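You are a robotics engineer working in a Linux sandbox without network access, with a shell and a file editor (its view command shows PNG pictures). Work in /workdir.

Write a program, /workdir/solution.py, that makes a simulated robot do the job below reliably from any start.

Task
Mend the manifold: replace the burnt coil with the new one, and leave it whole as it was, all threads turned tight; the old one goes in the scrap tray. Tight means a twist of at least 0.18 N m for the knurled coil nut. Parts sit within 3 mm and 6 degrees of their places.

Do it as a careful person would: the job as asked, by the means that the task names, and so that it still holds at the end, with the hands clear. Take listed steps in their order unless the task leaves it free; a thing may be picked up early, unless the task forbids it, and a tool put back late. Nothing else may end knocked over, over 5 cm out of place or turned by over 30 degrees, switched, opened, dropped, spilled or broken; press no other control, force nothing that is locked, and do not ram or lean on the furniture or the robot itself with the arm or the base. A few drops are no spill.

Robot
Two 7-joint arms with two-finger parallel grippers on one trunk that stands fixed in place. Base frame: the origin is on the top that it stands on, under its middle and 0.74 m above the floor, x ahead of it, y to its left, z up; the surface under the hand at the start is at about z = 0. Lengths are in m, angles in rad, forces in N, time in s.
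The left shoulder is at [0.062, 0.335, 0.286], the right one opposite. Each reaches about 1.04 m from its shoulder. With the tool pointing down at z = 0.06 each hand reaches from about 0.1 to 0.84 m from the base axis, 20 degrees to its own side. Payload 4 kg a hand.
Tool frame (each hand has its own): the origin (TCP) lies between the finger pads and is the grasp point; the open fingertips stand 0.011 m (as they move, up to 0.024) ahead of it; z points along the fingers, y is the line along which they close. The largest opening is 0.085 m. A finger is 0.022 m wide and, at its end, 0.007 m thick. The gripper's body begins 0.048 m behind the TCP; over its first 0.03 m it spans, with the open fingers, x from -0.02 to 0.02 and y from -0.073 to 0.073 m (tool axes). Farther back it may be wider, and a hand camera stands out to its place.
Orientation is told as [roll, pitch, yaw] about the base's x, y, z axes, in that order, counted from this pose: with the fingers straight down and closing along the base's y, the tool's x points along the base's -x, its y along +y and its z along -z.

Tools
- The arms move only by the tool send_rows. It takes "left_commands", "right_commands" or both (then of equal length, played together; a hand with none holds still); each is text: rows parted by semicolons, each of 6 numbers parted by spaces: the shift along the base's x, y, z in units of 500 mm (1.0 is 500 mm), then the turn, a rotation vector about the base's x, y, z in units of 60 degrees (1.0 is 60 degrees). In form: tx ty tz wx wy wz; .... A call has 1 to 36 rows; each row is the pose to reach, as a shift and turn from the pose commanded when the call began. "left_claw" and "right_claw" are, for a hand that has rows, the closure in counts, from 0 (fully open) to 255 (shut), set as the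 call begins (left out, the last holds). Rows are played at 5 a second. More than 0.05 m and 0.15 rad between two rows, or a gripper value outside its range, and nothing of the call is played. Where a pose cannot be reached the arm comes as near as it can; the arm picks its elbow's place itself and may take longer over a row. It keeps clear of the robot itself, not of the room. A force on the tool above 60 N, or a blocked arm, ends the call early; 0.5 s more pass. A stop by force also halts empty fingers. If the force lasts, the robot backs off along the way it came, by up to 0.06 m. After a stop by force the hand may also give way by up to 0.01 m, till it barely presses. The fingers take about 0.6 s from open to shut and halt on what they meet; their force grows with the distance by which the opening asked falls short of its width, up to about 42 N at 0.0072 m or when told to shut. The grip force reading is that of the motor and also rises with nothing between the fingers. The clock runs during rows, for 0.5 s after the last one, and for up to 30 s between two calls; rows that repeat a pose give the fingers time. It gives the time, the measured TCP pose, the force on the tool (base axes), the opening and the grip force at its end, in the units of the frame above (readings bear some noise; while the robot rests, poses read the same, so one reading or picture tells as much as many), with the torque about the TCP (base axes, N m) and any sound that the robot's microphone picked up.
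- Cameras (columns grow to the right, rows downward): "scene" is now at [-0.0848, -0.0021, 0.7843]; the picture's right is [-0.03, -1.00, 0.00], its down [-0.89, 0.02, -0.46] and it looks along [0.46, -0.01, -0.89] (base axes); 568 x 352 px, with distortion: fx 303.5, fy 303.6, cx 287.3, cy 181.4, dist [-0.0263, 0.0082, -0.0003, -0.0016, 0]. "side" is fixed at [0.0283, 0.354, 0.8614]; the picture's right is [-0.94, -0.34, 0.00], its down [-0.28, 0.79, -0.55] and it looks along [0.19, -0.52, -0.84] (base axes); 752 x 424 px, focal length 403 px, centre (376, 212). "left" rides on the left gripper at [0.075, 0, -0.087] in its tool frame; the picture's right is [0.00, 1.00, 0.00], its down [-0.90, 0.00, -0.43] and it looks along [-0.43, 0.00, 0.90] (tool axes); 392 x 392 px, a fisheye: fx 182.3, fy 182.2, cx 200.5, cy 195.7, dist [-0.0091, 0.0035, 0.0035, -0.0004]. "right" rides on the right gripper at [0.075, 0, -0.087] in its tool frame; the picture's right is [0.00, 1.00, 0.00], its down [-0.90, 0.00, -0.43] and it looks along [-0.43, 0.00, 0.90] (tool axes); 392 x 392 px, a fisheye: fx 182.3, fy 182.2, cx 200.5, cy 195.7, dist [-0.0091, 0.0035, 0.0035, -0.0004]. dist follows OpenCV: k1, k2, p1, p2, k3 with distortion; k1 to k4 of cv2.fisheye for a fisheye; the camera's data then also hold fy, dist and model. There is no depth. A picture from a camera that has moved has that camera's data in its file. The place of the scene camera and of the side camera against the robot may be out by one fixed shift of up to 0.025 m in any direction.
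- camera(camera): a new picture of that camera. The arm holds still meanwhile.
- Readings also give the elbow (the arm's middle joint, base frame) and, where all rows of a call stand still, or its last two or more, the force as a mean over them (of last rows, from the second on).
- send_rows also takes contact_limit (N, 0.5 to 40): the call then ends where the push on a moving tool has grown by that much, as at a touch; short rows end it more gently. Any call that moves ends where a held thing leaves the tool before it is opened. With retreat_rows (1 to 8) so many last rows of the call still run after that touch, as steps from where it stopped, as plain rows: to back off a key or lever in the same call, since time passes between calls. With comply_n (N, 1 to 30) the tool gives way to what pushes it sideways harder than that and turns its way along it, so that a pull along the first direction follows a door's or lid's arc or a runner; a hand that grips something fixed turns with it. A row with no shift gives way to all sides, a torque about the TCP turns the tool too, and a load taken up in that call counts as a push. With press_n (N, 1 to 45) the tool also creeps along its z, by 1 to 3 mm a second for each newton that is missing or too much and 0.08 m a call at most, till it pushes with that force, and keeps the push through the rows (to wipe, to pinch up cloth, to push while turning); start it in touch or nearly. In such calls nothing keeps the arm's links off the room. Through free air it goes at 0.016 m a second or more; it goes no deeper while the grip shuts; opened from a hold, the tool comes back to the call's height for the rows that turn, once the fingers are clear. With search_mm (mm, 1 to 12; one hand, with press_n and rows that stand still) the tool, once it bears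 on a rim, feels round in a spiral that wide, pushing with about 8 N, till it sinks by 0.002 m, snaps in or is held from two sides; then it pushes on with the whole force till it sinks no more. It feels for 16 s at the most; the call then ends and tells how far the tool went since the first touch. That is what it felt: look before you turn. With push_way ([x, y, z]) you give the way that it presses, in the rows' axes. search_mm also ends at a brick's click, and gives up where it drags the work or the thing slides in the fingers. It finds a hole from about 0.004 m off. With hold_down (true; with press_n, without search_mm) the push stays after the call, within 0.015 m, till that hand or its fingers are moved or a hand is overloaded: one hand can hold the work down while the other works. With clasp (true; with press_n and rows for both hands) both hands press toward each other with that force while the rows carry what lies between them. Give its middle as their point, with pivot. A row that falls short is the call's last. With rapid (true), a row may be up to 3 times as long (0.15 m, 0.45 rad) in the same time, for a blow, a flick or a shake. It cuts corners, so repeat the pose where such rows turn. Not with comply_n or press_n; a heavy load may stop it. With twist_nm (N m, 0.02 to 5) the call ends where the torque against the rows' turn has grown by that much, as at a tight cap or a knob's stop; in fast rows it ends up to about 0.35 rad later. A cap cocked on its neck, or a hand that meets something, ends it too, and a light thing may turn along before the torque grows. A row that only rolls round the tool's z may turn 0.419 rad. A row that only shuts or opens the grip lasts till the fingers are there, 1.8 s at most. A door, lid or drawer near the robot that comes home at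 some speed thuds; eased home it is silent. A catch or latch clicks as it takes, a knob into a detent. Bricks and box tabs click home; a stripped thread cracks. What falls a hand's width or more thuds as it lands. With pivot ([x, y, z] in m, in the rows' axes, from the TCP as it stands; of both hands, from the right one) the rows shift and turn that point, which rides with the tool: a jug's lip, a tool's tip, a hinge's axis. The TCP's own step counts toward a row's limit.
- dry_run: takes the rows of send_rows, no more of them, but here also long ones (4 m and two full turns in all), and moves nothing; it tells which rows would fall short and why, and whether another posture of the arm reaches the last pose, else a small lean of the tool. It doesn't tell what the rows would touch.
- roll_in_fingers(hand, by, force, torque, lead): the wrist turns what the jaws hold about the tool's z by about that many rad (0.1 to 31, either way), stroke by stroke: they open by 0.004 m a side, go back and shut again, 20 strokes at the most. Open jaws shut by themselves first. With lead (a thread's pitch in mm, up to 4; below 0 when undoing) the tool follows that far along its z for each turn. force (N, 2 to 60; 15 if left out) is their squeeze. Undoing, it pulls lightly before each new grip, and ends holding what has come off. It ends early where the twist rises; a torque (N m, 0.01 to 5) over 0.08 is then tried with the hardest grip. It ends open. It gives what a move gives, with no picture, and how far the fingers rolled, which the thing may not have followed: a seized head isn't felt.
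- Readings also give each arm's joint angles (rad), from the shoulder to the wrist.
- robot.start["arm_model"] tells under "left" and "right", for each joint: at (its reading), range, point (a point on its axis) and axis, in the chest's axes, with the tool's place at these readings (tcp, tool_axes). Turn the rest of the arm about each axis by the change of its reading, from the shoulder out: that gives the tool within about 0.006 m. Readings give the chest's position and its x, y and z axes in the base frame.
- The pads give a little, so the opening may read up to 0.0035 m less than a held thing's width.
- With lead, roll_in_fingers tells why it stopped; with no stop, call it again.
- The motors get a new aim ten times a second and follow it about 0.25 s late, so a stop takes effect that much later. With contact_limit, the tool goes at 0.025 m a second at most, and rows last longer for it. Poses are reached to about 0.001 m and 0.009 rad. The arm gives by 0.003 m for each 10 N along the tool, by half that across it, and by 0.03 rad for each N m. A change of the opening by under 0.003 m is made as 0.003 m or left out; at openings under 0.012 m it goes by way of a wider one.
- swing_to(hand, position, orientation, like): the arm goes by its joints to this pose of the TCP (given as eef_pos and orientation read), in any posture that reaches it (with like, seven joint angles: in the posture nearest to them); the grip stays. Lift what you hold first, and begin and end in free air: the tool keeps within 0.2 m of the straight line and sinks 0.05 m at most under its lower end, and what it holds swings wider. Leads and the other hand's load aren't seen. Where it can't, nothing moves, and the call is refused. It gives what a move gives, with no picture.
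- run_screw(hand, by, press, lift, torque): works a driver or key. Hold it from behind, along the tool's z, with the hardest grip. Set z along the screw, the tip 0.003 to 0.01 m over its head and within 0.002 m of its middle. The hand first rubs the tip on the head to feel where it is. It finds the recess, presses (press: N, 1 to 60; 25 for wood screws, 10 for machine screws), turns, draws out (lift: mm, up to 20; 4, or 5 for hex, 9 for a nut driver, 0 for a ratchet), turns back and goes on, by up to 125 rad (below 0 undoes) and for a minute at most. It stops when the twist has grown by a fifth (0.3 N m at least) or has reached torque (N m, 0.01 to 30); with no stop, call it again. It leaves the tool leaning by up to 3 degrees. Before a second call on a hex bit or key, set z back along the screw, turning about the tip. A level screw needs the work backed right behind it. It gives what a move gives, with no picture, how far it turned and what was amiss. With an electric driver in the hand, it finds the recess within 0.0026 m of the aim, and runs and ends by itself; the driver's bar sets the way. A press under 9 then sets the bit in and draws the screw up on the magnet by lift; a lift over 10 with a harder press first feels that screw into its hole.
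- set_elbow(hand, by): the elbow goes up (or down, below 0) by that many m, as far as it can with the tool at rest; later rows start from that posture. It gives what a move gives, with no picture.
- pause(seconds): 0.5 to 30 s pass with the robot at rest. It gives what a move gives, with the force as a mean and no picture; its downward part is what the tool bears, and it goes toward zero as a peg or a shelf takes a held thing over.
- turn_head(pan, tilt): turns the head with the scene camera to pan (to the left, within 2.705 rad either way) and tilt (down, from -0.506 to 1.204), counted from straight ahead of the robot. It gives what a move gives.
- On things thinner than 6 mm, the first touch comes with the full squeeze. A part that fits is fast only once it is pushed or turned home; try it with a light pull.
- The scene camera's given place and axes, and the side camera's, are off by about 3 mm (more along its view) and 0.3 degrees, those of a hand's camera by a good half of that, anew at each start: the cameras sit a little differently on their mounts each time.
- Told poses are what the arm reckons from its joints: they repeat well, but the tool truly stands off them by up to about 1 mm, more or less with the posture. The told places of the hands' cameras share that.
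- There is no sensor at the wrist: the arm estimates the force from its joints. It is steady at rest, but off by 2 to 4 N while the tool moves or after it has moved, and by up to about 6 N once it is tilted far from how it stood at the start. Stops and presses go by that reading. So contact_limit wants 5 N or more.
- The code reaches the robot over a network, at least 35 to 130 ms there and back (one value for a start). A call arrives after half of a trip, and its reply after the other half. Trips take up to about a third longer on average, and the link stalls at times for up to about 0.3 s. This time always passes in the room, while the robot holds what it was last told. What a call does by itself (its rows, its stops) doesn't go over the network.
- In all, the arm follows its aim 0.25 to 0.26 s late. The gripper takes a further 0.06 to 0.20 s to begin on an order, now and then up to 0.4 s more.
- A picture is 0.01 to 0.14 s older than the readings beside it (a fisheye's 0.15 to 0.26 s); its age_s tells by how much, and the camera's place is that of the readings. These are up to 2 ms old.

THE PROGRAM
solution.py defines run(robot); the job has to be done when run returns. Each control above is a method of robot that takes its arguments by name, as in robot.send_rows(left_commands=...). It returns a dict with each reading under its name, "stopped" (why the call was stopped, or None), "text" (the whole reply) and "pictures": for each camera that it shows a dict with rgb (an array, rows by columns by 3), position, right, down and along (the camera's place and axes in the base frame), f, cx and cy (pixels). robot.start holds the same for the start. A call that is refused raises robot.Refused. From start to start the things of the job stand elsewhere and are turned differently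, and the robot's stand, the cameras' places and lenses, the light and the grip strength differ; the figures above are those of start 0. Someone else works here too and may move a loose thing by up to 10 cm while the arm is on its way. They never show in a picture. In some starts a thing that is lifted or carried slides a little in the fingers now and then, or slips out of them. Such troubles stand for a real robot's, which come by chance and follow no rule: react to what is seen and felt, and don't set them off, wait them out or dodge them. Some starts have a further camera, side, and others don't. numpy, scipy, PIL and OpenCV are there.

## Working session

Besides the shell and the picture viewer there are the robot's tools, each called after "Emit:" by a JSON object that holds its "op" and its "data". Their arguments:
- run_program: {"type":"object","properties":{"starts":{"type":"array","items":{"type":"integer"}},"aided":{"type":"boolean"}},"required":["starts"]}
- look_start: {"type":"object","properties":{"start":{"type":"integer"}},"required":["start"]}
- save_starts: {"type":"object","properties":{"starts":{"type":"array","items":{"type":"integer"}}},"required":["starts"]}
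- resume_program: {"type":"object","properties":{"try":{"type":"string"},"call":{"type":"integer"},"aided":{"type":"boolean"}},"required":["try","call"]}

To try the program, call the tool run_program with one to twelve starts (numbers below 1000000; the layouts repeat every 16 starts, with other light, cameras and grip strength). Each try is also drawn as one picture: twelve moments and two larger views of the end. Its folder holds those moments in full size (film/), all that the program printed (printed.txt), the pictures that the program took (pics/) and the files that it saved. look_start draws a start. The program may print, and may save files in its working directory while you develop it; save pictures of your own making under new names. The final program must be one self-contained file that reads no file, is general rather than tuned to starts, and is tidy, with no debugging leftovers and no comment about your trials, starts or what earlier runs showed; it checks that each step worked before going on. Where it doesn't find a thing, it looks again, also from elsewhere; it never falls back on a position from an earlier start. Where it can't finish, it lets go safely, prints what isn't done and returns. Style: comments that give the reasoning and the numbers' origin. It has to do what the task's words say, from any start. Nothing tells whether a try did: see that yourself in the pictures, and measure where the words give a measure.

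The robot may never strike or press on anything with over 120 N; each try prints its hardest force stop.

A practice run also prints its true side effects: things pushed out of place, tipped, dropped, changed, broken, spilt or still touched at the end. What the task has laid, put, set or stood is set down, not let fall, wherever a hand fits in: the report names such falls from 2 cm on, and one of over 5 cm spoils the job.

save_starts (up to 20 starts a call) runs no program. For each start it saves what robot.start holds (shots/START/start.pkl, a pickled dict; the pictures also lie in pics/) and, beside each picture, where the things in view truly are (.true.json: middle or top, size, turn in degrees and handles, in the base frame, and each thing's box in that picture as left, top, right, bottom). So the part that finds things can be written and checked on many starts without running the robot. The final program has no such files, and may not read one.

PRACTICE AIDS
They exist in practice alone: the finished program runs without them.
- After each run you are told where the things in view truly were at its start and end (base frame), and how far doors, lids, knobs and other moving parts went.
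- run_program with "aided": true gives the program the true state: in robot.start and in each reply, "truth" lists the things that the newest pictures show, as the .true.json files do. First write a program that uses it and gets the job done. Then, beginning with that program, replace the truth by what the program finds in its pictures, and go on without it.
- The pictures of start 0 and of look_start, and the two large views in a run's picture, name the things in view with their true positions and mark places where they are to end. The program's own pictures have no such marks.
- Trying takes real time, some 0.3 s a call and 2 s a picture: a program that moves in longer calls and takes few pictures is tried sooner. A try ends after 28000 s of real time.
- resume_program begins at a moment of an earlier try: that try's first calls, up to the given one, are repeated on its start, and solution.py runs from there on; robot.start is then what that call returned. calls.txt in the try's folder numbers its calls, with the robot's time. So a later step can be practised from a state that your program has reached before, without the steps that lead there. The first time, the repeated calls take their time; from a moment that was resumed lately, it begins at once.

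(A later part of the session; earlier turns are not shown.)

```bash
cd /workdir && ls && wc -l src/*.py dev/wrap.py && cat build.sh && cat src/a_head.py src/b_models.py
```

```text
build.sh
cam.py
dev
pics
runs
shots
show.py
solution.py
src
start0
tools.py
v
   76 src/a_head.py
  146 src/b_models.py
  248 src/c_vision.py
  167 src/d_things.py
  157 src/e_arm.py
  587 src/f_job.py
   66 dev/wrap.py
 1447 total
#!/bin/sh
cd /workdir; cat src/*.py > solution.py
[ "$1" = final ] || cat dev/wrap.py $2 >> solution.py
python3 -c "import solution" && wc -l solution.py
import functools
import itertools
import re
from collections import namedtuple

import cv2
import numpy as np
from numpy.linalg import inv, norm
from scipy import ndimage
from scipy.spatial.transform import Rotation

# ---------------------------------------------------------------- geometry
# Poses are 4 x 4 matrices in the base frame.

MM = 1e-3
X, Y, Z = np.eye(3)
TOOL_DOWN = np.diag([-1.0, 1.0, -1.0])  # the tool's axes at roll = pitch = yaw = 0


def rot(vector):
    return Rotation.from_rotvec(vector).as_matrix()


def rotvec(matrix):
    return Rotation.from_matrix(matrix).as_rotvec()


def wrap(angle):
    return (angle + np.pi) % (2 * np.pi) - np.pi


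def heading(angle):
    return np.array([np.cos(angle), np.sin(angle), 0.0])


def pose(place=(0, 0, 0), axes=np.eye(3)):
    matrix = np.eye(4)
    matrix[:3, :3], matrix[:3, 3] = axes, place
    return matrix


def placed(at, points):
    return points @ at[:3, :3].T + at[:3, 3]


def shifted(at, by):
    return pose(by) @ at


def turned(at, by):
    """The pose turned about its own origin by a rotation vector in base axes."""
    return pose(at[:3, 3], rot(by) @ at[:3, :3])


def apart(a, b):
    """Distance and angle between two poses."""
    return norm(a[:3, 3] - b[:3, 3]), norm(rotvec(a[:3, :3] @ b[:3, :3].T))


def righting(axis):
    """The smallest turn that makes `axis` point up."""
    about = np.cross(axis, Z)
    return about / max(norm(about), 1e-9) * np.arctan2(norm(about), axis[2])


def tool(place, yaw, lean=(0, 0, 0)):
    """A tool pose: fingers down, turned by `yaw`, then tipped by the rotation vector `lean`."""
    return pose(place, rot(lean) @ rot(Z * yaw) @ TOOL_DOWN)


def yaw_and_lean(at):
    lean = -righting(-at[:3, 2])
    level = rot(-lean) @ at[:3, :3] @ TOOL_DOWN
    return np.arctan2(level[1, 0], level[0, 0]), lean


# ---------------------------------------------------------------- shapes
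# Sizes are in mm, measured in close pictures of the things.


class Solid:
    """A convex prism: a polygon across `axis`, drawn out over `span`."""

    def __init__(self, polygon, axis, span, paint, smooth=False):
        def spatial(flat, along):
            return np.roll(np.column_stack([np.full(len(flat), along), flat]), axis, 1)

        polygon = np.array(polygon, float)
        low, high = (spatial(polygon, end) * MM for end in span)
        step = np.roll(polygon, -1, 0) - polygon
        sides = spatial(step[:, ::-1] * [1, -1] / norm(step, axis=1)[:, None], 0.0)
        cap = np.eye(3)[axis]
        self.paint = paint
        self.corners = np.vstack([low, high])
        self.normals = np.vstack([sides, -cap, cap])
        self.offsets = (self.normals @ self.corners.T).max(1)
        # An edge is its two ends and, on a round side, the two faces that meet in it:
        # there it shows only where it is the outline.
        self.edges = []
        for i in range(len(polygon)):
            faces = (sides[i - 1], sides[i]) if smooth else (0 * cap, 0 * cap)
            self.edges += [(low[i], high[i], *faces)]
            self.edges += [(ring[i - 1], ring[i], 0 * cap, 0 * cap) for ring in (low, high)]


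def box(x, y, z, paint=None):
    (x0, x1), (y0, y1) = sorted(x), sorted(y)
    return Solid([(x0, y0), (x1, y0), (x1, y1), (x0, y1)], 2, sorted(z), paint)


def rod(middle, radius, axis, span, paint=None):
    angles = np.arange(16) * np.pi / 8
    ring = radius * 1.01 * np.column_stack([np.cos(angles), np.sin(angles)])  # 1.01: same area
    return Solid(middle + ring, axis, sorted(span), paint, smooth=True)


def both(half, middle=0.0):
    return middle - half, middle + half


class Shape:
    """Solids that move together, with points along their edges for matching pictures."""

    def __init__(self, solids, spacing=1.5 * MM):
        self.solids, self.paints = solids, [s.paint for s in solids]
        self.corners = np.vstack([s.corners for s in solids])
        self.normals = np.vstack([s.normals for s in solids])
        # Shrunk by a hair, so that no solid hides its own edges.
        self.offsets = np.concatenate([s.offsets for s in solids]) - 0.02 * MM
        self.first = np.cumsum([0] + [len(s.normals) for s in solids[:-1]])
        rows = []
        for a, b, *faces in (edge for s in solids for edge in s.edges):
            count = round(norm(b - a) / spacing)
            rows += [(a + (b - a) * (k + 0.5) / count, (b - a) / count, *faces) for k in range(count)]
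        self.points, self.steps, *self.faces = np.array(rows).transpose(1, 0, 2)

    def cast(self, at, eye, targets):
        """Where the rays from `eye` first meet the shape (1 is at the target), and in which solid."""
        rate = (targets - eye) @ at[:3, :3] @ self.normals.T + 1e-12
        way = (self.offsets - self.normals @ placed(inv(at), eye)) / rate
        enter = np.maximum.reduceat(np.where(rate < 0, way, 0), self.first, -1)
        leave = np.minimum.reduceat(np.where(rate > 0, way, np.inf), self.first, -1)
        enter[enter >= leave] = np.inf
        return enter.min(-1), enter.argmin(-1)

    def foot(self, at):
        return placed(at, self.corners)[:, 2].min()


# The parts have their origin on the bore at half height, z up the stem, y to the manifold's back.
def coil_solids(band, body, x=0.0, z=0.0):
    solids = [box(both(16.5, x), both(12.1), both(17.4, z), band),
              box(both(9.6, x), (-21, -16.8), (z + 1.2, z + 12.1), body)]  # the plug
    for side in (-1, 1):
        solids += [box(both(14.8, x), (side * 12.1, side * 16.8), both(15.1, z), body),
                   box(both(0.5, x + side * 6.1), (-28, -21), (z + 4.4, z + 10.2), "pin"),
                   rod((x, 0), 4.7, 2, (z + side * 17.4, z + side * 17.5), "black")]
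    return solids


def nut_solids(x=0.0, z=0.0):
    return [rod((x, 0), 12.8, 2, both(6, z), "white"),
            rod((x, 0), 3.6, 2, (z + 6, z + 6.1), "bore"),
            rod((x, 0), 3.6, 2, (z - 6, z - 6.1), "bore")]


def elbow_solids(x=0.0, z=0.0):
    return [rod((x, 0), 7.8, 2, (z - 9.8, z + 8.7), "green"),
            rod((z + 5.2, x), 3.5, 1, (0, 21.6), "green"),  # the spout
            rod((x, 0), 3.4, 2, (z - 9.8, z - 9.9), "black")]


# The manifold's origin is under its middle. The blue coil's stack is at +x and never changes.
STEM = 42
COIL_SEAT, NUT_SEAT, ELBOW_SEAT, STEM_TOP = 60, 83.7, 103.3, 104


def manifold_solids():
    return [box(both(88), both(52), (0, 10), "grey"),
            box(both(64), both(13.6), (10, 34.5), "brass"),
            box(both(66), (17.6, 20.9), (10, 53.2), "wall"),
            rod((0, 22), 3.6, 0, both(80.9), "brass"),
            rod((22, 0), 8.3, 1, (-20, 0), "brass"),
            rod((22, 0), 3.2, 1, (-31.3, 0), "brass"),
            rod((-STEM, 0), 4.3, 2, (34.5, 87.4), "wall"),
            rod((-STEM, 0), 2.8, 2, (87.4, STEM_TOP), "brass"),
            *coil_solids("steel", "blue", STEM, COIL_SEAT),
            *nut_solids(STEM, NUT_SEAT), *elbow_solids(STEM, ELBOW_SEAT)]


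def tray_solids():
    return ([box(both(62), both(52), (0, 4), "red")]
            + [box((s * 62, s * 65), both(55), (0, 30), "red") for s in (-1, 1)]
            + [box(both(62), (s * 52, s * 55), (0, 30), "red") for s in (-1, 1)])


def fingertip(opening):
    """How far the fingertips stand ahead of the TCP: they ride on 57 mm links."""
    return np.sqrt(0.0571 ** 2 - (opening / 2 - 0.0049) ** 2) - 0.032


def hand_solids(opening):
    """The gripper in its tool frame: pads, finger backs, links and body."""
    half, tip = opening / 2 / MM, fingertip(opening) / MM
    solids = [box(both(20), both(45), (-78, -48)), rod((0, 0), 46, 2, (-150, -78))]
    for side in (-1, 1):
        solids += [box(both(11), (side * half, side * (half + 8)), (tip - 40, tip)),
                   box(both(11), (side * (half + 8), side * (half + 17)), (tip - 45, tip - 12)),
                   box(both(20), (side * (half + 2), side * (half / 4 + 62)), (-78, tip - 40))]
    return solids


CAMERA, CAMERA_AXIS = np.array([[0.075, 0, -0.087], [-0.43, 0, 0.9]])  # in the tool's frame


@functools.cache
def hand_outline(opening):
    """Points all over the gripper, its camera and the wrist behind them."""
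    shape = Shape(hand_solids(opening) + [box((40, 100), both(22), (-125, -72)), rod((0, 0), 48, 2, (-360, -150))], 8 * MM)
    return np.vstack([shape.corners, shape.points])
```

```bash
cd /workdir && cat src/c_vision.py src/d_things.py
```

```text
# ---------------------------------------------------------------- seeing

# The table in 4 mm cells, as far as the arms work on it.
CELL = 0.004
GRID = np.stack(np.meshgrid(np.arange(-0.12, 0.64, CELL), np.arange(-0.85, 0.85, CELL), [0.0],
                            indexing="ij"), -1)[:, :, 0]

# Colours as log ratios to the table around them, which takes out light and colour cast:
# mean and spread of brightness, red over green and blue over green.
PAINTS = {
    "table": ((0, 0, 0), (0.15, 0.025, 0.03)),
    "black": ((-1.5, 0.12, -0.08), (0.6, 0.11, 0.15)),
    "burnt": ((-1.65, 0.45, -0.24), (0.45, 0.17, 0.17)),
    "steel": ((-0.25, 0.14, -0.18), (0.45, 0.07, 0.11)),
    "white": ((0.05, 0.09, -0.015), (0.3, 0.035, 0.045)),
    "bore": ((-0.9, 0.15, -0.1), (0.65, 0.08, 0.1)),
    "green": ((-0.85, -0.52, -0.43), (0.4, 0.23, 0.16)),
    "blue": ((-0.85, -0.11, 0.4), (0.4, 0.18, 0.21)),
    "brass": ((-0.4, 0.27, -0.68), (0.45, 0.11, 0.27)),
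    "pin": ((-0.4, 0.15, -0.25), (0.6, 0.12, 0.25)),
    "grey": ((-0.04, 0.07, 0.06), (0.25, 0.03, 0.04)),
    "wall": ((-0.8, 0.11, 0), (0.7, 0.12, 0.22)),
    "red": ((-0.7, 1.0, -0.07), (0.5, 0.35, 0.09)),
}
SLOTS = 8  # edge directions told apart


def blur(image, sigma):
    return cv2.GaussianBlur(image, (0, 0), sigma)


def sample(image, pixels):
    pixels = pixels.astype(np.float32)
    return cv2.remap(image, pixels[..., 0], pixels[..., 1], cv2.INTER_LINEAR)


class View:
    """A picture with its camera, and the things known to stand in the way."""

    def __init__(self, picture, screens=(), trim=np.zeros(6)):
        self.picture, self.screens = picture, list(screens)
        self.aim(trim)
        rgb = picture["rgb"].astype(np.float32)
        smooth = blur(rgb, 0.6)
        self.slopes = [cv2.Sobel(smooth, -1, *order, ksize=1) / 2 for order in ((1, 0), (0, 1))]
        self.tone = self.relative_tone(rgb)
        self.evidence = self.weigh()

    def aim(self, trim):
        """Place the camera; `trim` is its shift and turn on its mount, in its own axes."""
        axes = np.column_stack([self.picture[key] for key in ("right", "down", "along")])
        # Uncorrected, the pictures put all things 1.3 mm lower than touch does.
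        self.eye = self.picture["position"] + axes @ trim[:3] + Z * 1.3 * MM
        self.axes = axes @ rot(trim[3:])

    def project(self, points):
        """Pixels by the fisheye model. Its centre counts from a pixel's corner, arrays from the middle."""
        camera = self.picture
        x, y, z = np.moveaxis((points - self.eye) @ self.axes, -1, 0)
        off = np.hypot(x, y) + 1e-12
        angle = np.arctan2(off, z)
        scale = angle * np.polyval([*camera["dist"][3::-1], 1], angle ** 2) / off
        return np.stack([camera["cx"] + camera["f"] * x * scale,
                         camera["cy"] + camera["fy"] * y * scale], -1) - 0.5

    def sees(self, points, screens=()):
        radius = len(self.picture["rgb"]) / 2  # of the round picture, whose rim is dark
        clear = norm(self.project(points) - radius, axis=-1) < radius - 10
        for shape, at in [*self.screens, *screens]:
            clear &= shape.cast(at, self.eye, points)[0] > 1
        return clear

    def relative_tone(self, rgb):
        """Colours against the table's, which is the commonest bright one in front of the robot."""
        r, g, b = np.moveaxis(np.log(rgb + 10), -1, 0)
        tone = np.dstack([(r + g + b) / 3, r - g, b - g])
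        smooth = blur(tone, 1.5)
        near = GRID[(abs(GRID[..., 0] - 0.15) < 0.17) & (norm((GRID - self.eye)[..., :2], axis=-1) < 0.5)]
        seen = sample(smooth, self.project(near)[:, None])[:, 0]
        seen = seen[seen[:, 0] > np.log(70)]
        steps = np.linspace(-0.5, 0.5, 101)
        counts = blur(np.histogram2d(seen[:, 1], seen[:, 2], [steps, steps])[0], 1.5)
        hue = steps[list(np.unravel_index(counts.argmax(), counts.shape))] + 0.005
        table = ((norm(smooth[..., 1:] - hue, axis=-1) < 0.05) & (smooth[..., 0] > np.log(60))).astype(float)
        weight = blur(table, 15)
        light = blur(table * tone[..., 0], 15) + 0.02 * np.median(seen[:, 0] if len(seen) else 5)
        return (tone - np.dstack([light / (weight + 0.02), *(np.full_like(light, h) for h in hue)])).astype(np.float32)

    def weigh(self):
        """Per pixel: how much it speaks for an edge of each direction, and for each paint."""
        layers = []
        size = norm(np.stack(self.slopes), axis=(0, -1))
        for angle in np.arange(SLOTS) * np.pi / SLOTS:
            across = norm(self.slopes[0] * np.cos(angle) + self.slopes[1] * np.sin(angle), axis=-1)
            strength = np.maximum(2 * across ** 2 - size ** 2, 0)  # nil beyond 45 degrees off
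            layers.append(1.5 * strength / (strength + 15 ** 2) - 0.4)
        # Any colour may turn up on a thing (glare, blur) or in the background.
        stray = 0.3
        density = [np.exp(-0.5 * (((self.tone - mean) / spread) ** 2).sum(-1)) / (15.7 * np.prod(spread))
                   for mean, spread in PAINTS.values()]
        background = 0.5 * density[0] + 0.5 * np.mean(density, 0) + stray
        layers += [np.clip(np.log((d + stray) / background) / 2, -1, 1) for d in density]
        return np.stack(layers, -1).astype(np.float32)

    def edges(self, shape, at, screens=()):
        """The shape's visible edge points: places, pixels, normals and lengths in the picture."""
        sight = placed(inv(at), self.eye) - shape.points
        keep = np.prod([(sight * face).sum(1) for face in shape.faces], 0) <= 0
        points, steps = placed(at, shape.points[keep]), shape.steps[keep] @ at[:3, :3].T
        keep = (shape.cast(at, self.eye, points)[0] > 0.998) & self.sees(points, screens)
        points, steps = points[keep], steps[keep]
        pixels = self.project(points)
        along = (self.project(points + steps / 10) - pixels) * 10
        lengths = norm(along, axis=1) + 1e-9
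        return points, pixels, along[:, ::-1] * [-1, 1] / lengths[:, None], lengths

    def marks(self, shape, at, screens=()):
        """What the shape would show at this pose: pixels, their evidence layers and weights."""
        _, pixels, normals, lengths = self.edges(shape, at, screens)
        slots = np.rint(np.arctan2(normals[:, 1], normals[:, 0]) / np.pi * SLOTS).astype(int) % SLOTS
        # Paint is sampled by a square net of rays over the shape.
        corners = placed(at, shape.corners)
        ahead = corners.mean(0) - self.eye
        right = np.cross(self.axes[:, 1], ahead)
        frame = np.array([v / norm(v) for v in (right, np.cross(ahead, right), ahead)])
        flat = (corners - self.eye) @ frame.T
        flat = flat[:, :2] / flat[:, 2:]
        mesh = np.sqrt(np.prod(np.ptp(flat, axis=0)) / 300)
        u, v = np.meshgrid(*(np.arange(f.min() + mesh / 2, f.max(), mesh) for f in flat.T))
        rays = np.column_stack([u.ravel(), v.ravel(), np.ones(u.size)]) @ frame
        way, solid = shape.cast(at, self.eye, self.eye + rays)
        hit = np.isfinite(way)
        points = self.eye + rays[hit] * way[hit, None]
        keep = self.sees(points, screens)
        paints = np.array([SLOTS + list(PAINTS).index(p) for p in shape.paints])[solid[hit][keep]]
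        area = (mesh * self.picture["f"]) ** 2
        return (np.vstack([pixels, self.project(points[keep])]), np.r_[slots, paints],
                np.r_[lengths, np.full(len(paints), area / 4)])


def score(shape, at, views, screens=()):
    """The evidence for a pose, in all and per unit of what should show (-1 to 1)."""
    total, weight = 0.0, 1e-6
    for view in views:
        pixels, layers, weights = view.marks(shape, at, screens)
        u, v = np.rint(pixels).astype(int).T
        total += weights @ view.evidence[v, u, layers]
        weight += weights.sum()
    return total, total / weight


def search(shape, poses, shifts, views, screens=(), keep=6):
    """Try every pose at every shift; return the best ones that differ from each other."""
    middle = poses[0][:3, 3]
    totals = np.zeros((len(poses), len(shifts)))
    for view in views:
        # Over so short a way a shift just slides the picture.
        spread = blur(view.evidence, 0.8)
        height, width, depth = spread.shape
        slide = np.rint(view.project(middle + shifts) - view.project(middle)).astype(int)
        slides, which = np.unique(slide @ [depth, depth * width], return_inverse=True)
        for total, at in zip(totals, poses):
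            pixels, layers, weights = view.marks(shape, at, screens)
            cells = np.rint(pixels).astype(int) @ [depth, depth * width] + layers
            total += (weights @ spread.take(cells[:, None] + slides, mode="clip"))[which]
    found = []
    for k in np.argsort(-totals.max(1)):
        at = shifted(poses[k], shifts[totals[k].argmax()])
        if all(apart(at, other)[1] > 0.6 for other in found):
            found.append(at)
        if len(found) == keep:
            break
    return found


def patches(views, paint, size, height, where):
    """The places at that height that show most of a paint, `size` apart, best first."""
    points = GRID + Z * height
    layer = SLOTS + list(PAINTS).index(paint)
    total = sum(sample(view.evidence[..., layer], view.project(points)).clip(0) * view.sees(points)
                for view in views)
    total = blur(total * where, size / 6 / CELL)
    peaks = (total == ndimage.maximum_filter(total, int(size / CELL))) & (total > 0.02)
    return points[peaks][np.argsort(-total[peaks])]


def disc(radius):
    return cv2.getStructuringElement(cv2.MORPH_ELLIPSE, (2 * int(radius / CELL) + 1,) * 2)


def bare_table(view):
    """The cells seen to be bare: smooth stretches that are mostly of the table's colour."""
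    tone = blur(sample(view.tone, view.project(GRID)), 1.0)
    hue = norm(tone[..., 1:], axis=-1)
    rough = norm(np.gradient(tone, axis=(0, 1)), axis=(0, -1))
    smooth = (rough < 0.03) & (hue < 0.13) & (tone[..., 0] > -0.8) & view.sees(GRID)
    stretches, count = ndimage.label(cv2.morphologyEx(np.uint8(smooth), cv2.MORPH_OPEN, disc(0.012)))
    share = ndimage.mean(hue < 0.07, stretches, np.arange(count + 1))
    return (share > 0.3)[stretches] & (stretches > 0)


def nearest_edges(view, pixels, normals, reach):
    """Offset along each normal to the likeliest edge in the picture, and that edge's strength."""
    offsets = np.linspace(-2.5, 2.5, 21) * reach
    line = pixels[:, None] + offsets[:, None] * normals[:, None]
    slope = norm(sum(sample(s, line) * n[:, None, None] for s, n in zip(view.slopes, normals.T)), axis=-1)
    before, here, after = slope[:, :-2], slope[:, 1:-1], slope[:, 2:]
    merit = here * (here >= before) * (here > after) * np.exp(-(offsets[1:-1] / reach) ** 2 / 4.5)
    best = np.arange(len(line)), merit.argmax(1)
    bend = np.minimum(before - 2 * here + after, -1e-6)
    peak = offsets[1:-1] + np.clip((before - after) / bend / 2, -1, 1) * reach / 4
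    return peak[best], np.where(merit[best] > 0, here[best], 0)


def fit(shape, at, views, freedom, screens=(), trim=None, reaches=(3, 2.5, 2, 1.5, 1.2, 1, 1, 1)):
    """Pull the shape's edges onto those in the pictures (robust Gauss-Newton).

    `freedom` is the expected error of the pose: shift along and turn about the base's axes.
    Given `trim`, the mounting of the views' camera is solved for too, in place.
    """
    # A hand camera sits within about 1.5 mm and 0.2 degrees of where it is told to be.
    mounting = np.repeat([1.5 * MM, 0.003], 3) * (trim is not None)
    stiffness = 1 / np.maximum(np.r_[freedom, mounting], 1e-7) ** 2
    change = np.r_[np.zeros(6), np.zeros(6) if trim is None else trim]
    for reach in reaches:
        normal, pull = np.diag(stiffness), -stiffness * change
        for view in views:
            points, pixels, normals, lengths = view.edges(shape, at, screens)
            if not len(points):
                continue
            offsets, strengths = nearest_edges(view, pixels, normals, reach)
            rate = np.column_stack([((view.project(points + 1e-6 * axis) - pixels) * normals).sum(1) / 1e-6
                                    for axis in (X, Y, Z)])
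            jacobian = np.hstack([rate, np.cross(points - at[:3, 3], rate), -rate @ view.axes,
                                  -np.cross(points - view.eye, rate) @ view.axes])
            weights = lengths / 2 * strengths ** 2 / (strengths ** 2 + 15 ** 2) / (1 + (offsets / reach) ** 2) ** 2
            normal += jacobian.T @ (weights[:, None] * jacobian)
            pull += jacobian.T @ (weights * offsets)
        step = np.linalg.solve(normal, pull)
        change += step
        at = turned(shifted(at, step[:3]), step[3:6])
        if trim is not None:
            trim[:] = change[6:]
            for view in views:
                view.aim(trim)
    return at


# ---------------------------------------------------------------- things

FACES = [np.eye(3), rot(X * np.pi)] + [rot(axis * np.pi / 2) for axis in (X, -X, Y, -Y)]
# A part that rests half on an 8 mm board or plate is tipped by about 22 degrees.
TIPS = [np.eye(3)] + [rot(axis * 0.38) for axis in (X, -X, Y, -Y)]
# Expected errors of a rough pose: shifts, then turns.
LEVEL = np.array([5 * MM, 5 * MM, 2 * MM, 0, 0, 0.1])
FREE = np.array([5 * MM, 5 * MM, 5 * MM, 0.25, 0.25, 0.25])


# A way to hold a part: the tool's pose in the part's frame and the jaws' width. With a `home`
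# grip the hand points down the bore, as it must on the stem.
Grip = namedtuple("Grip", "at width home")


def yaws(count):
    return [rot(Z * angle) for angle in np.arange(count) * 2 * np.pi / count]


def lattice(radius, step, heights=(0.0,)):
    span = np.arange(-radius, radius + step / 2, step)
    return np.array(list(itertools.product(span, span, heights)))


def tilt(at):
    return np.arccos(np.clip(at[2, 2], -1, 1))


def levelled(at):
    """The pose tipped onto the face that is most nearly down."""
    up = at[:3, abs(at[2, :3]).argmax()]
    return turned(at, righting(up * np.sign(up[2])))


class Thing:
    """Something that stands level on the table. `cue` is a paint and a place on it that has it."""

    def __init__(self, name, solids, cue, spacing=2.5 * MM):
        self.name, self.shape = name, Shape(solids, spacing)
        self.paint, self.mark = cue[0], np.array(cue[1]) * MM
        self.at = None  # its pose, while that is known
        self.views = []  # the close views that gave that pose
        self.last = np.array([0.2, 0.0, 0.0])  # where to look first otherwise

    def attitudes(self):
        return yaws(24)

    def lose(self):
        if self.at is not None:
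            self.last, self.at = self.at[:3, 3], None

    def sightings(self, views, screens, where):
        """Rough poses from distant views, likeliest first."""
        found = []
        for place in patches(views, self.paint, 0.04, self.mark[2], where):
            poses = [pose(place - axes @ (self.mark * [1, 1, 0]) - Z * self.mark[2] * self.on_foot, axes)
                     for axes in self.attitudes()]
            at = search(self.shape, poses, lattice(0.03, 0.003), views, screens, keep=1)[0]
            at = fit(self.shape, at, views, LEVEL, screens, reaches=(2, 1.5, 1))
            total, share = score(self.shape, at, views, screens)
            if share > 0.15:
                found.append((total, at))
        return [at for _, at in sorted(found, key=lambda entry: -entry[0])]

    on_foot = True

    def recognise(self, guess, views, screens):
        """The exact pose from close views, or None if it isn't there."""
        poses = [turned(guess, Z * angle) for angle in np.linspace(-0.3, 0.3, 7)]
        near = search(self.shape, poses, lattice(0.012, 0.002), views, screens, keep=1)
        fits = [fit(self.shape, at, views, LEVEL, screens) for at in (guess, *near)]
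        at = max(fits, key=lambda at: score(self.shape, at, views, screens)[0])
        return shifted(at, -Z * at[2, 3]) if score(self.shape, at, views, screens)[1] > 0.35 else None


class Part(Thing):
    """A part of the stack on the stem.

    `seat` is the height of its middle there. `spans` are the ways to close the jaws on it:
    direction, middle and width, the one for the stem first. The fingertips go `reach` beyond
    that middle. All these are in mm. `push` (N) takes it down the stem.
    """

    on_foot = False

    def __init__(self, name, solids, paint, seat, spans, reach, push, round=False):
        self.half = np.ptp(Shape(solids).corners[:, 2]) / 2
        super().__init__(name, solids, (paint, (0, 0, self.half / MM)), 1.5 * MM)
        self.seat, self.push, self.round = seat * MM, push, round
        self.mounted = False  # whether it is on the stem
        self.fast = False  # whether it has been pushed or turned home
        self.grips = []
        for (across, middle, width), sign, angle in itertools.product(spans, (1, -1), np.arange(24) * np.pi / 12):
            ahead = rot(across * angle) @ (Y if across[2] else -Z)
            axes = np.column_stack([np.cross(sign * across, ahead), sign * across, ahead])
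            place = np.array(middle) * MM - ahead * (fingertip(width * MM) - reach * MM)
            self.grips.append(Grip(pose(place, axes), width * MM, width == spans[0][2] and not angle))

    def attitudes(self):
        return [yaw @ face for face in FACES[::2] for yaw in yaws(16)]

    def recognise(self, guess, views, screens):
        shape = self.shape
        poses = [pose(guess[:3, 3], yaw @ tip @ face) for face in FACES for tip in TIPS for yaw in yaws(24)]
        found = search(shape, poses, lattice(0.018, 0.002, np.arange(-0.014, 0.04, 0.002)), views, screens, keep=8)
        fits = [fit(shape, at, views, FREE, screens) for at in (guess, *found)]
        fits += [fit(shape, levelled(at), views, LEVEL, screens, reaches=(2, 1.5, 1, 1)) for at in fits]
        if self.round:  # alike both ways up
            fits = [at @ pose(axes=FACES[1]) if at[2, 2] < 0 else at for at in fits]

        def merit(at):
            # Of poses that look much alike, the level, the upright and the expected one are likelier.
            shift, turn = apart(at, guess)
            likely = [apart(at, levelled(at))[1] < 1e-3, tilt(at) < 0.5, shift < 0.004 and turn < 0.3]
            return score(shape, at, views, screens)[0] * (1 + 0.06 * sum(likely)) * (shape.foot(at) > -0.005)

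        at = max(fits, key=merit)
        total, share = score(shape, at, views, screens)
        if share < 0.3 or total < 30:
            return None
        # Heights are good to 2 mm or so, so what is nearly on the table is on it.
        return shifted(at, -Z * shape.foot(at)) if shape.foot(at) < 0.004 else at


class Room:
    """How high things stand on the table."""

    CLUTTER = 0.04  # for what isn't bare table, nor tall, nor known
    TALL = 0.28  # the leaflet on its stand is 0.265 high

    def __init__(self, things):
        self.things = things
        self.bare = np.zeros(GRID.shape[:2], bool)
        self.tall = np.full(self.bare.shape, self.TALL)

    def survey(self, views):
        self.bare = np.any([bare_table(view) for view in views], 0)
        # Only a tall thing (or the table's end) hides a patch 0.2 m wide. The leaflet leans
        # away from the robot, by 1 in 1.6; 1 in 2 leaves a margin.
        hidden = cv2.morphologyEx(np.uint8(~self.bare), cv2.MORPH_OPEN, disc(0.1)) > 0
        rows = np.arange(len(hidden))[:, None]
        depth = (rows - np.maximum.accumulate(np.where(hidden, 0, rows))) * CELL
        self.tall = np.minimum(2 * depth, self.TALL)

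    def screens(self, *without):
        return [(thing.shape, thing.at) for thing in self.things if thing.at is not None and thing not in without]

    def heights(self, margin, without=None, clutter=True):
        heights = np.maximum(self.tall, self.CLUTTER * ~self.bare * clutter)
        for shape, at in self.screens(without):
            for solid in shape.solids:
                corners = placed(at, solid.corners)
                outline = cv2.convexHull(np.int32(np.column_stack(cells(corners)[::-1])))
                heights = np.maximum(heights, cv2.fillConvexPoly(np.zeros_like(heights), outline, corners[:, 2].max()))
        return cv2.dilate(heights, disc(margin))


def cells(points):
    index = np.rint((points - GRID[0, 0]) / CELL).astype(int)
    return tuple(index[..., k].clip(0, GRID.shape[k] - 1) for k in (0, 1))


def clearance(heights, at, points):
    points = placed(at, points)
    return (points[:, 2] - heights[cells(points)]).min()
```

```bash
cd /workdir && cat src/e_arm.py dev/wrap.py
```

```text
# ---------------------------------------------------------------- moving


class Setback(Exception):
    """Something went wrong that a fresh look and another try may put right."""


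def line(stops, step=0.04, turn=0.13):
    """Poses along straight lines through the stops, within a row's limits (0.05 m, 0.15 rad)."""
    poses = []
    for a, b in zip(stops, stops[1:]):
        shift, spin = b[:3, 3] - a[:3, 3], rotvec(b[:3, :3] @ a[:3, :3].T)
        count = int(np.ceil(max(norm(shift) / step, norm(spin) / turn, 1)))
        poses += [turned(shifted(a, shift * t), spin * t) for t in np.arange(1, count + 1) / count]
    return poses


class Arm:
    """One arm. Rows count from the commanded pose, which no reading tells: it is kept in `aim`."""

    # From the arm's model: upper arm, forearm, wrist joint to TCP, and the shoulder's height.
    UPPER, FORE, WRIST, SHOULDER = 0.421, 0.314, 0.31, 0.286
    # The tool's roll against the arm's plane, short of the last joint's ends.
    ROLL = (0.4, 5.9)

    def __init__(self, robot, side, readings):
        self.robot, self.side, self.readings = robot, side, readings
        self.sign = 1 if side == "left" else -1
        self.base = np.array([0.062, 0.335 * self.sign, 0.0])
        self.aim = self.at
        self.trim = np.zeros(6)
        self.parked = False
        self.hold = None

    def read(self, key):
        return self.readings[f"{self.side}_{key}"]

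    @property
    def at(self):
        return pose(self.read("eef_pos"), Rotation.from_euler("xyz", self.read("orientation")).as_matrix() @ TOOL_DOWN)

    def call(self, name, **arguments):
        reply = getattr(self.robot, name)(**arguments)
        self.readings.update(reply)
        return reply

    def bearing(self, place):
        x, y, _ = np.moveaxis(place - self.base, -1, 0)
        return np.hypot(x, y), np.arctan2(y, x)

    def strain(self, place):
        """How far a place lies outside the ring that the hand reaches well, pointing down."""
        return np.maximum(0.0, abs(self.bearing(place)[0] - 0.48) - 0.22)

    def wrist(self, at):
        """The wrist's distance, bearing and height from the shoulder, and the tool's roll."""
        place = placed(at, -Z * self.WRIST)
        distance, bearing = self.bearing(place)
        return distance, bearing, place[2] - self.SHOULDER, (yaw_and_lean(at)[0] - bearing) % (2 * np.pi)

    def likely(self, at):
        """A quick first test of reach, to spare dry runs."""
        distance, _, height, roll = self.wrist(at)
        return 0.22 < np.hypot(distance, height) < self.UPPER + self.FORE - 0.01 and self.ROLL[0] < roll < self.ROLL[1]

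    def arc(self, stops):
        """Poses through the stops that go round the arm's column and keep the roll off its ends."""
        def polar(at):
            _, bearing, _, roll = self.wrist(at)
            return np.array([*self.bearing(at[:3, 3]), at[2, 3], bearing + roll, *yaw_and_lean(at)[1]])

        poses = [stops[0]]
        for a, b in itertools.pairwise(map(polar, stops)):
            count = int(np.ceil(max(norm((b - a) / [0.04, 0.08, 0.04, 0.125, 0.125, 0.125, 1]), 1)))
            for distance, bearing, height, yaw, *lean in np.linspace(a, b, count + 1)[1:]:
                poses.append(tool(self.base + distance * heading(bearing) + Z * height, yaw, lean))
        return poses

    def rows(self, poses):
        rows, last = [], np.zeros(3)
        for at in poses:
            spin = rotvec(at[:3, :3] @ self.aim[:3, :3].T)
            other = spin * (1 - 2 * np.pi / max(norm(spin), 1e-9))  # the same turn, past half a circle
            last = min(spin, other, key=lambda v: norm(v - last))
            rows.append(" ".join(f"{v:.6f}" for v in (*(at - self.aim)[:3, 3] / 0.5, *last / np.radians(60))))
        return {f"{self.side}_commands": "; ".join(rows)}

    def reachable(self, poses):
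        """How many of the poses are reached in turn, by dry run, and whether the last is out of all reach."""
        picks = np.unique(np.linspace(0, len(poses) - 1, 36).astype(int))
        text = self.robot.dry_run(**self.rows([poses[k] for k in picks]))["text"]
        short = re.search(r"row (\d+)", text)
        return picks[int(short[1]) - 1] if short else len(poses), "no clear posture" in text

    def play(self, poses, **options):
        """Follow the poses. Returns whether a touch or twist that was asked for ended that."""
        for first in range(0, len(poses), 36):
            batch = poses[first:first + 36]
            reply = self.call("send_rows", **self.rows(batch), **options)
            text = reply["text"]
            if "lies on the row's line" in text:
                way = (batch[-1] - self.aim)[:3, 3]
                self.aim = shifted(self.aim, way * ((self.at - self.aim)[:3, 3] @ way) / (way @ way))
            elif reply["stopped"] or "out of reach" in text or "press_n" in options:
                self.aim = self.at
            else:
                self.aim = batch[-1]
            if "out of reach" in text or "left the tool" in text:
                raise Setback(text.splitlines()[-1])
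            if reply["stopped"]:
                if "asked" in reply["stopped"] or "search_mm" in options:
                    return True
                raise Setback(reply["stopped"])
        return False

    def go(self, *stops, step=0.04, **options):
        return self.play(line([self.aim, *stops], step), **options)

    def settle(self):
        """Poses are reached to about 1 mm and 0.009 rad; more than that means `aim` has drifted."""
        goal = self.aim
        shift, turn = apart(self.at, goal)
        if shift > 0.0012 or turn > 0.012:
            self.aim = self.at
            self.go(goal)

    def swing(self, distance, bearing):
        """Go high above the table by the joints, which also brings the elbow back to the top."""
        height = 0.42
        rise = height + self.WRIST - self.SHOULDER
        elbow = np.arccos((distance ** 2 + rise ** 2 - self.UPPER ** 2 - self.FORE ** 2) / (2 * self.UPPER * self.FORE))
        shoulder = np.arctan2(distance, rise) - np.arctan2(self.FORE * np.sin(elbow), self.UPPER + self.FORE * np.cos(elbow))
        place = self.base + distance * heading(bearing) + Z * height
        reply = self.call("swing_to", hand=self.side, position=place.tolist(), orientation=[0.0, 0.0, wrap(bearing + np.pi)],
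                          like=[-self.sign * bearing, shoulder, 0.0, elbow, 0.0, np.pi - shoulder - elbow, 0.0])
        self.aim = self.at if reply["stopped"] else tool(place, bearing + np.pi)
        if reply["stopped"]:
            raise Setback(reply["stopped"])

    def raise_elbow(self):
        self.call("set_elbow", hand=self.side, by=0.3)

    def grip(self, opening):
        counts = int(round(np.clip(1 - opening / 0.085, 0, 1) * 255))
        self.play([self.aim] * 3, **{f"{self.side}_claw": counts})

    def look(self):
        self.call("pause", seconds=0.7)  # pictures lag the readings, and the hand takes a moment to rest
        picture = self.robot.camera(camera=self.side)["pictures"][self.side]
        return View(picture, [(Shape(hand_solids(self.read("grip_width")), 0.05), self.at)], self.trim)

    def outline(self):
        """Points all over the hand and what it holds, in the tool's frame."""
        points = hand_outline(round(self.read("grip_width"), 3))
        return np.vstack([points, placed(self.hold.at, self.hold.part.shape.corners)]) if self.hold else points



# ================= development wrapper =================
import pickle as _pk, time as _tm, traceback as _tb
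_LOG=[]; _OUT=[]; _SHOTS=[]; _N=[0,0]; _LAST={}; _print=print
def note(*a): _OUT.append('#%d t%.0f '%(_N[0],_LAST.get('clock',0))+' '.join(str(x) for x in a))
def print(*a): note('PRINT',*a); _print('#%d'%_N[0],*[str(x)[:110] for x in a])
class _Spy:
    def __init__(s,r): s.r=r; s.start=r.start; s.Refused=r.Refused; _LAST.update(r.start)
    def __getattr__(s,name):
        def f(**kw):
            try: d=getattr(s.r,name)(**kw)
            except s.r.Refused as e: note('REFUSED',name,e); raise
            if name=='dry_run':
                _N[1]+=1
                if 'every row' not in d['text']: note('   dry',d['text'][:150].replace('\n','|'))
                return d
            _N[0]+=1; _LAST.update(d)
            _LOG.append(dict(n=_N[0],call=name,kw={k:v for k,v in kw.items() if 'commands' not in k},**{k:v for k,v in d.items() if k!='pictures'}))
            ex=' | '.join(l[:90] for l in d['text'].split('\n') if not l.startswith(('clock','left','right','chest','head pan','taken')))
            if name=='camera':
                c=kw['camera']; _SHOTS.append(dict(tag=len(_SHOTS),cam=c,pic=d['pictures'][c],n=_N[0],truth=d.get('truth'),read={k:v for k,v in _LAST.items() if k not in('pictures','truth','arm_model')}))
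            elif name!='pause':
                h=kw.get('hand') or ('left' if 'left_commands' in kw else 'right'); g=lambda k:d[h+'_'+k]
                note('  ',name[:5],h[0],len(kw.get(h+'_commands','').split(';')),{k:v for k,v in kw.items() if k not in(h+'_commands','hand','position','orientation','like')} or '',g('eef_pos'),np.round(g('orientation'),2).tolist(),'F',g('contact_force'),'Tz',g('torque')[2],'w',g('grip_width'),'q3 %.1f'%g('joint angles')[2],ex)
            return d
        return f
def _fmt(a):
    if isinstance(a,np.ndarray) and a.shape==(4,4): return '<%s yaw %.1f tilt %.1f>'%((a[:3,3]*1e3).round(1),np.degrees(np.arctan2(a[1,0],a[0,0])),np.degrees(tilt(a)))
    if isinstance(a,Grip): return 'grip'+_fmt(a.at)+'%.0f'%(a.width*1e3)
    if isinstance(a,(Thing,)): return a.name
    if isinstance(a,Arm): return a.side
    if isinstance(a,list): return '[%d]'%len(a)
    if isinstance(a,np.ndarray): return str(a.round(3)) if a.size<8 else '[%d]'%len(a)
    return str(a)[:20]
def _trace(cls,name,after=None,before=True):
    f=getattr(cls,name)
    def g(self,*a,**k):
        if before: note(name,*map(_fmt,a))
        t=_tm.process_time(); r=f(self,*a,**k)
        if after: note(name,'->',after(self,r,*a),'cpu %.1f'%(_tm.process_time()-t))
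        return r
    setattr(cls,name,g)
for _n in ('locate','pick','put','shift','recover','mount','look_round','unscrew','tighten'): _trace(Job,_n)
def _truth(thing,at):
    nm={'manifold':'manifold base','nut':'knurled coil nut','elbow':'drain elbow'}.get(thing.name,thing.name)
    T=[t for t in (_SHOTS[-1]['truth'] or []) if t['name']==nm]
    if not T: return ''
    off={'manifold':(0,0,52),'scrap tray':(0,0,15),'nut':(0,0,0),'elbow':(0,7,0)}.get(thing.name,(0,-2,0)); c=placed(at,np.array(off)*MM); t=min(T,key=lambda t:norm(c-t['centre']))
    return 'ERR %s true yaw %d tilt %d'%(((c-t['centre'])*1e3).round(1),t['yaw'],t['tilt'])
def _rec(s,r,guess,views,screens):
    _LOG.append(dict(n=_N[0],call='recognise',name=s.name,guess=guess,result=r,shot=len(_SHOTS),count=len(views)))
    return '%s shots<%d '%(s.name,len(_SHOTS))+('None' if r is None else _fmt(r)+' s %.0f %.2f '%score(s.shape,r,views,screens)+_truth(s,r))
for _c in (Thing,Part): _trace(_c,'recognise',_rec,False)
_trace(Thing,'sightings',lambda s,r,views,screens,w:s.name+' '+' '.join(_fmt(a)+'%.0f %.2f'%score(s.shape,a,views,screens) for a in r[:3]),False)
_trace(Job,'in_hand',lambda s,r,arm,v:_fmt(r)+' planned '+_fmt(arm.hold.at),False)
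def _conf(self,thing,view,within=0.003,f=Job.confirm):
    sc=self.room.screens(thing); at=fit(thing.shape,thing.at,[view],LEVEL,sc); note('confirm',thing.name,((at-thing.at)[:3,3]*1e3).round(1),'s %.0f %.2f'%score(thing.shape,at,[view],sc)); return f(self,thing,view,within)
Job.confirm=_conf
_trace(Job,'survey',lambda s,r:'worker %s trim %s %s'%(s.worker.side,(s.worker.trim[:3]*1e3).round(1),np.degrees(s.worker.trim[3:]).round(2)))
_job_run=run
def run(robot):
    try: _job_run(_Spy(robot))
    except Exception: _OUT.append(_tb.format_exc()); _print('CRASH',_tb.format_exc()[-400:])
    finally:
        note('END dry runs',_N[1],'pictures',len(_SHOTS),'cpu %.0f'%_tm.process_time())
        open('out.txt','w').write('\n'.join(_OUT)+'\n'); _pk.dump(_SHOTS,open('shots.pkl','wb')); _pk.dump(_LOG,open('log.pkl','wb'))
```

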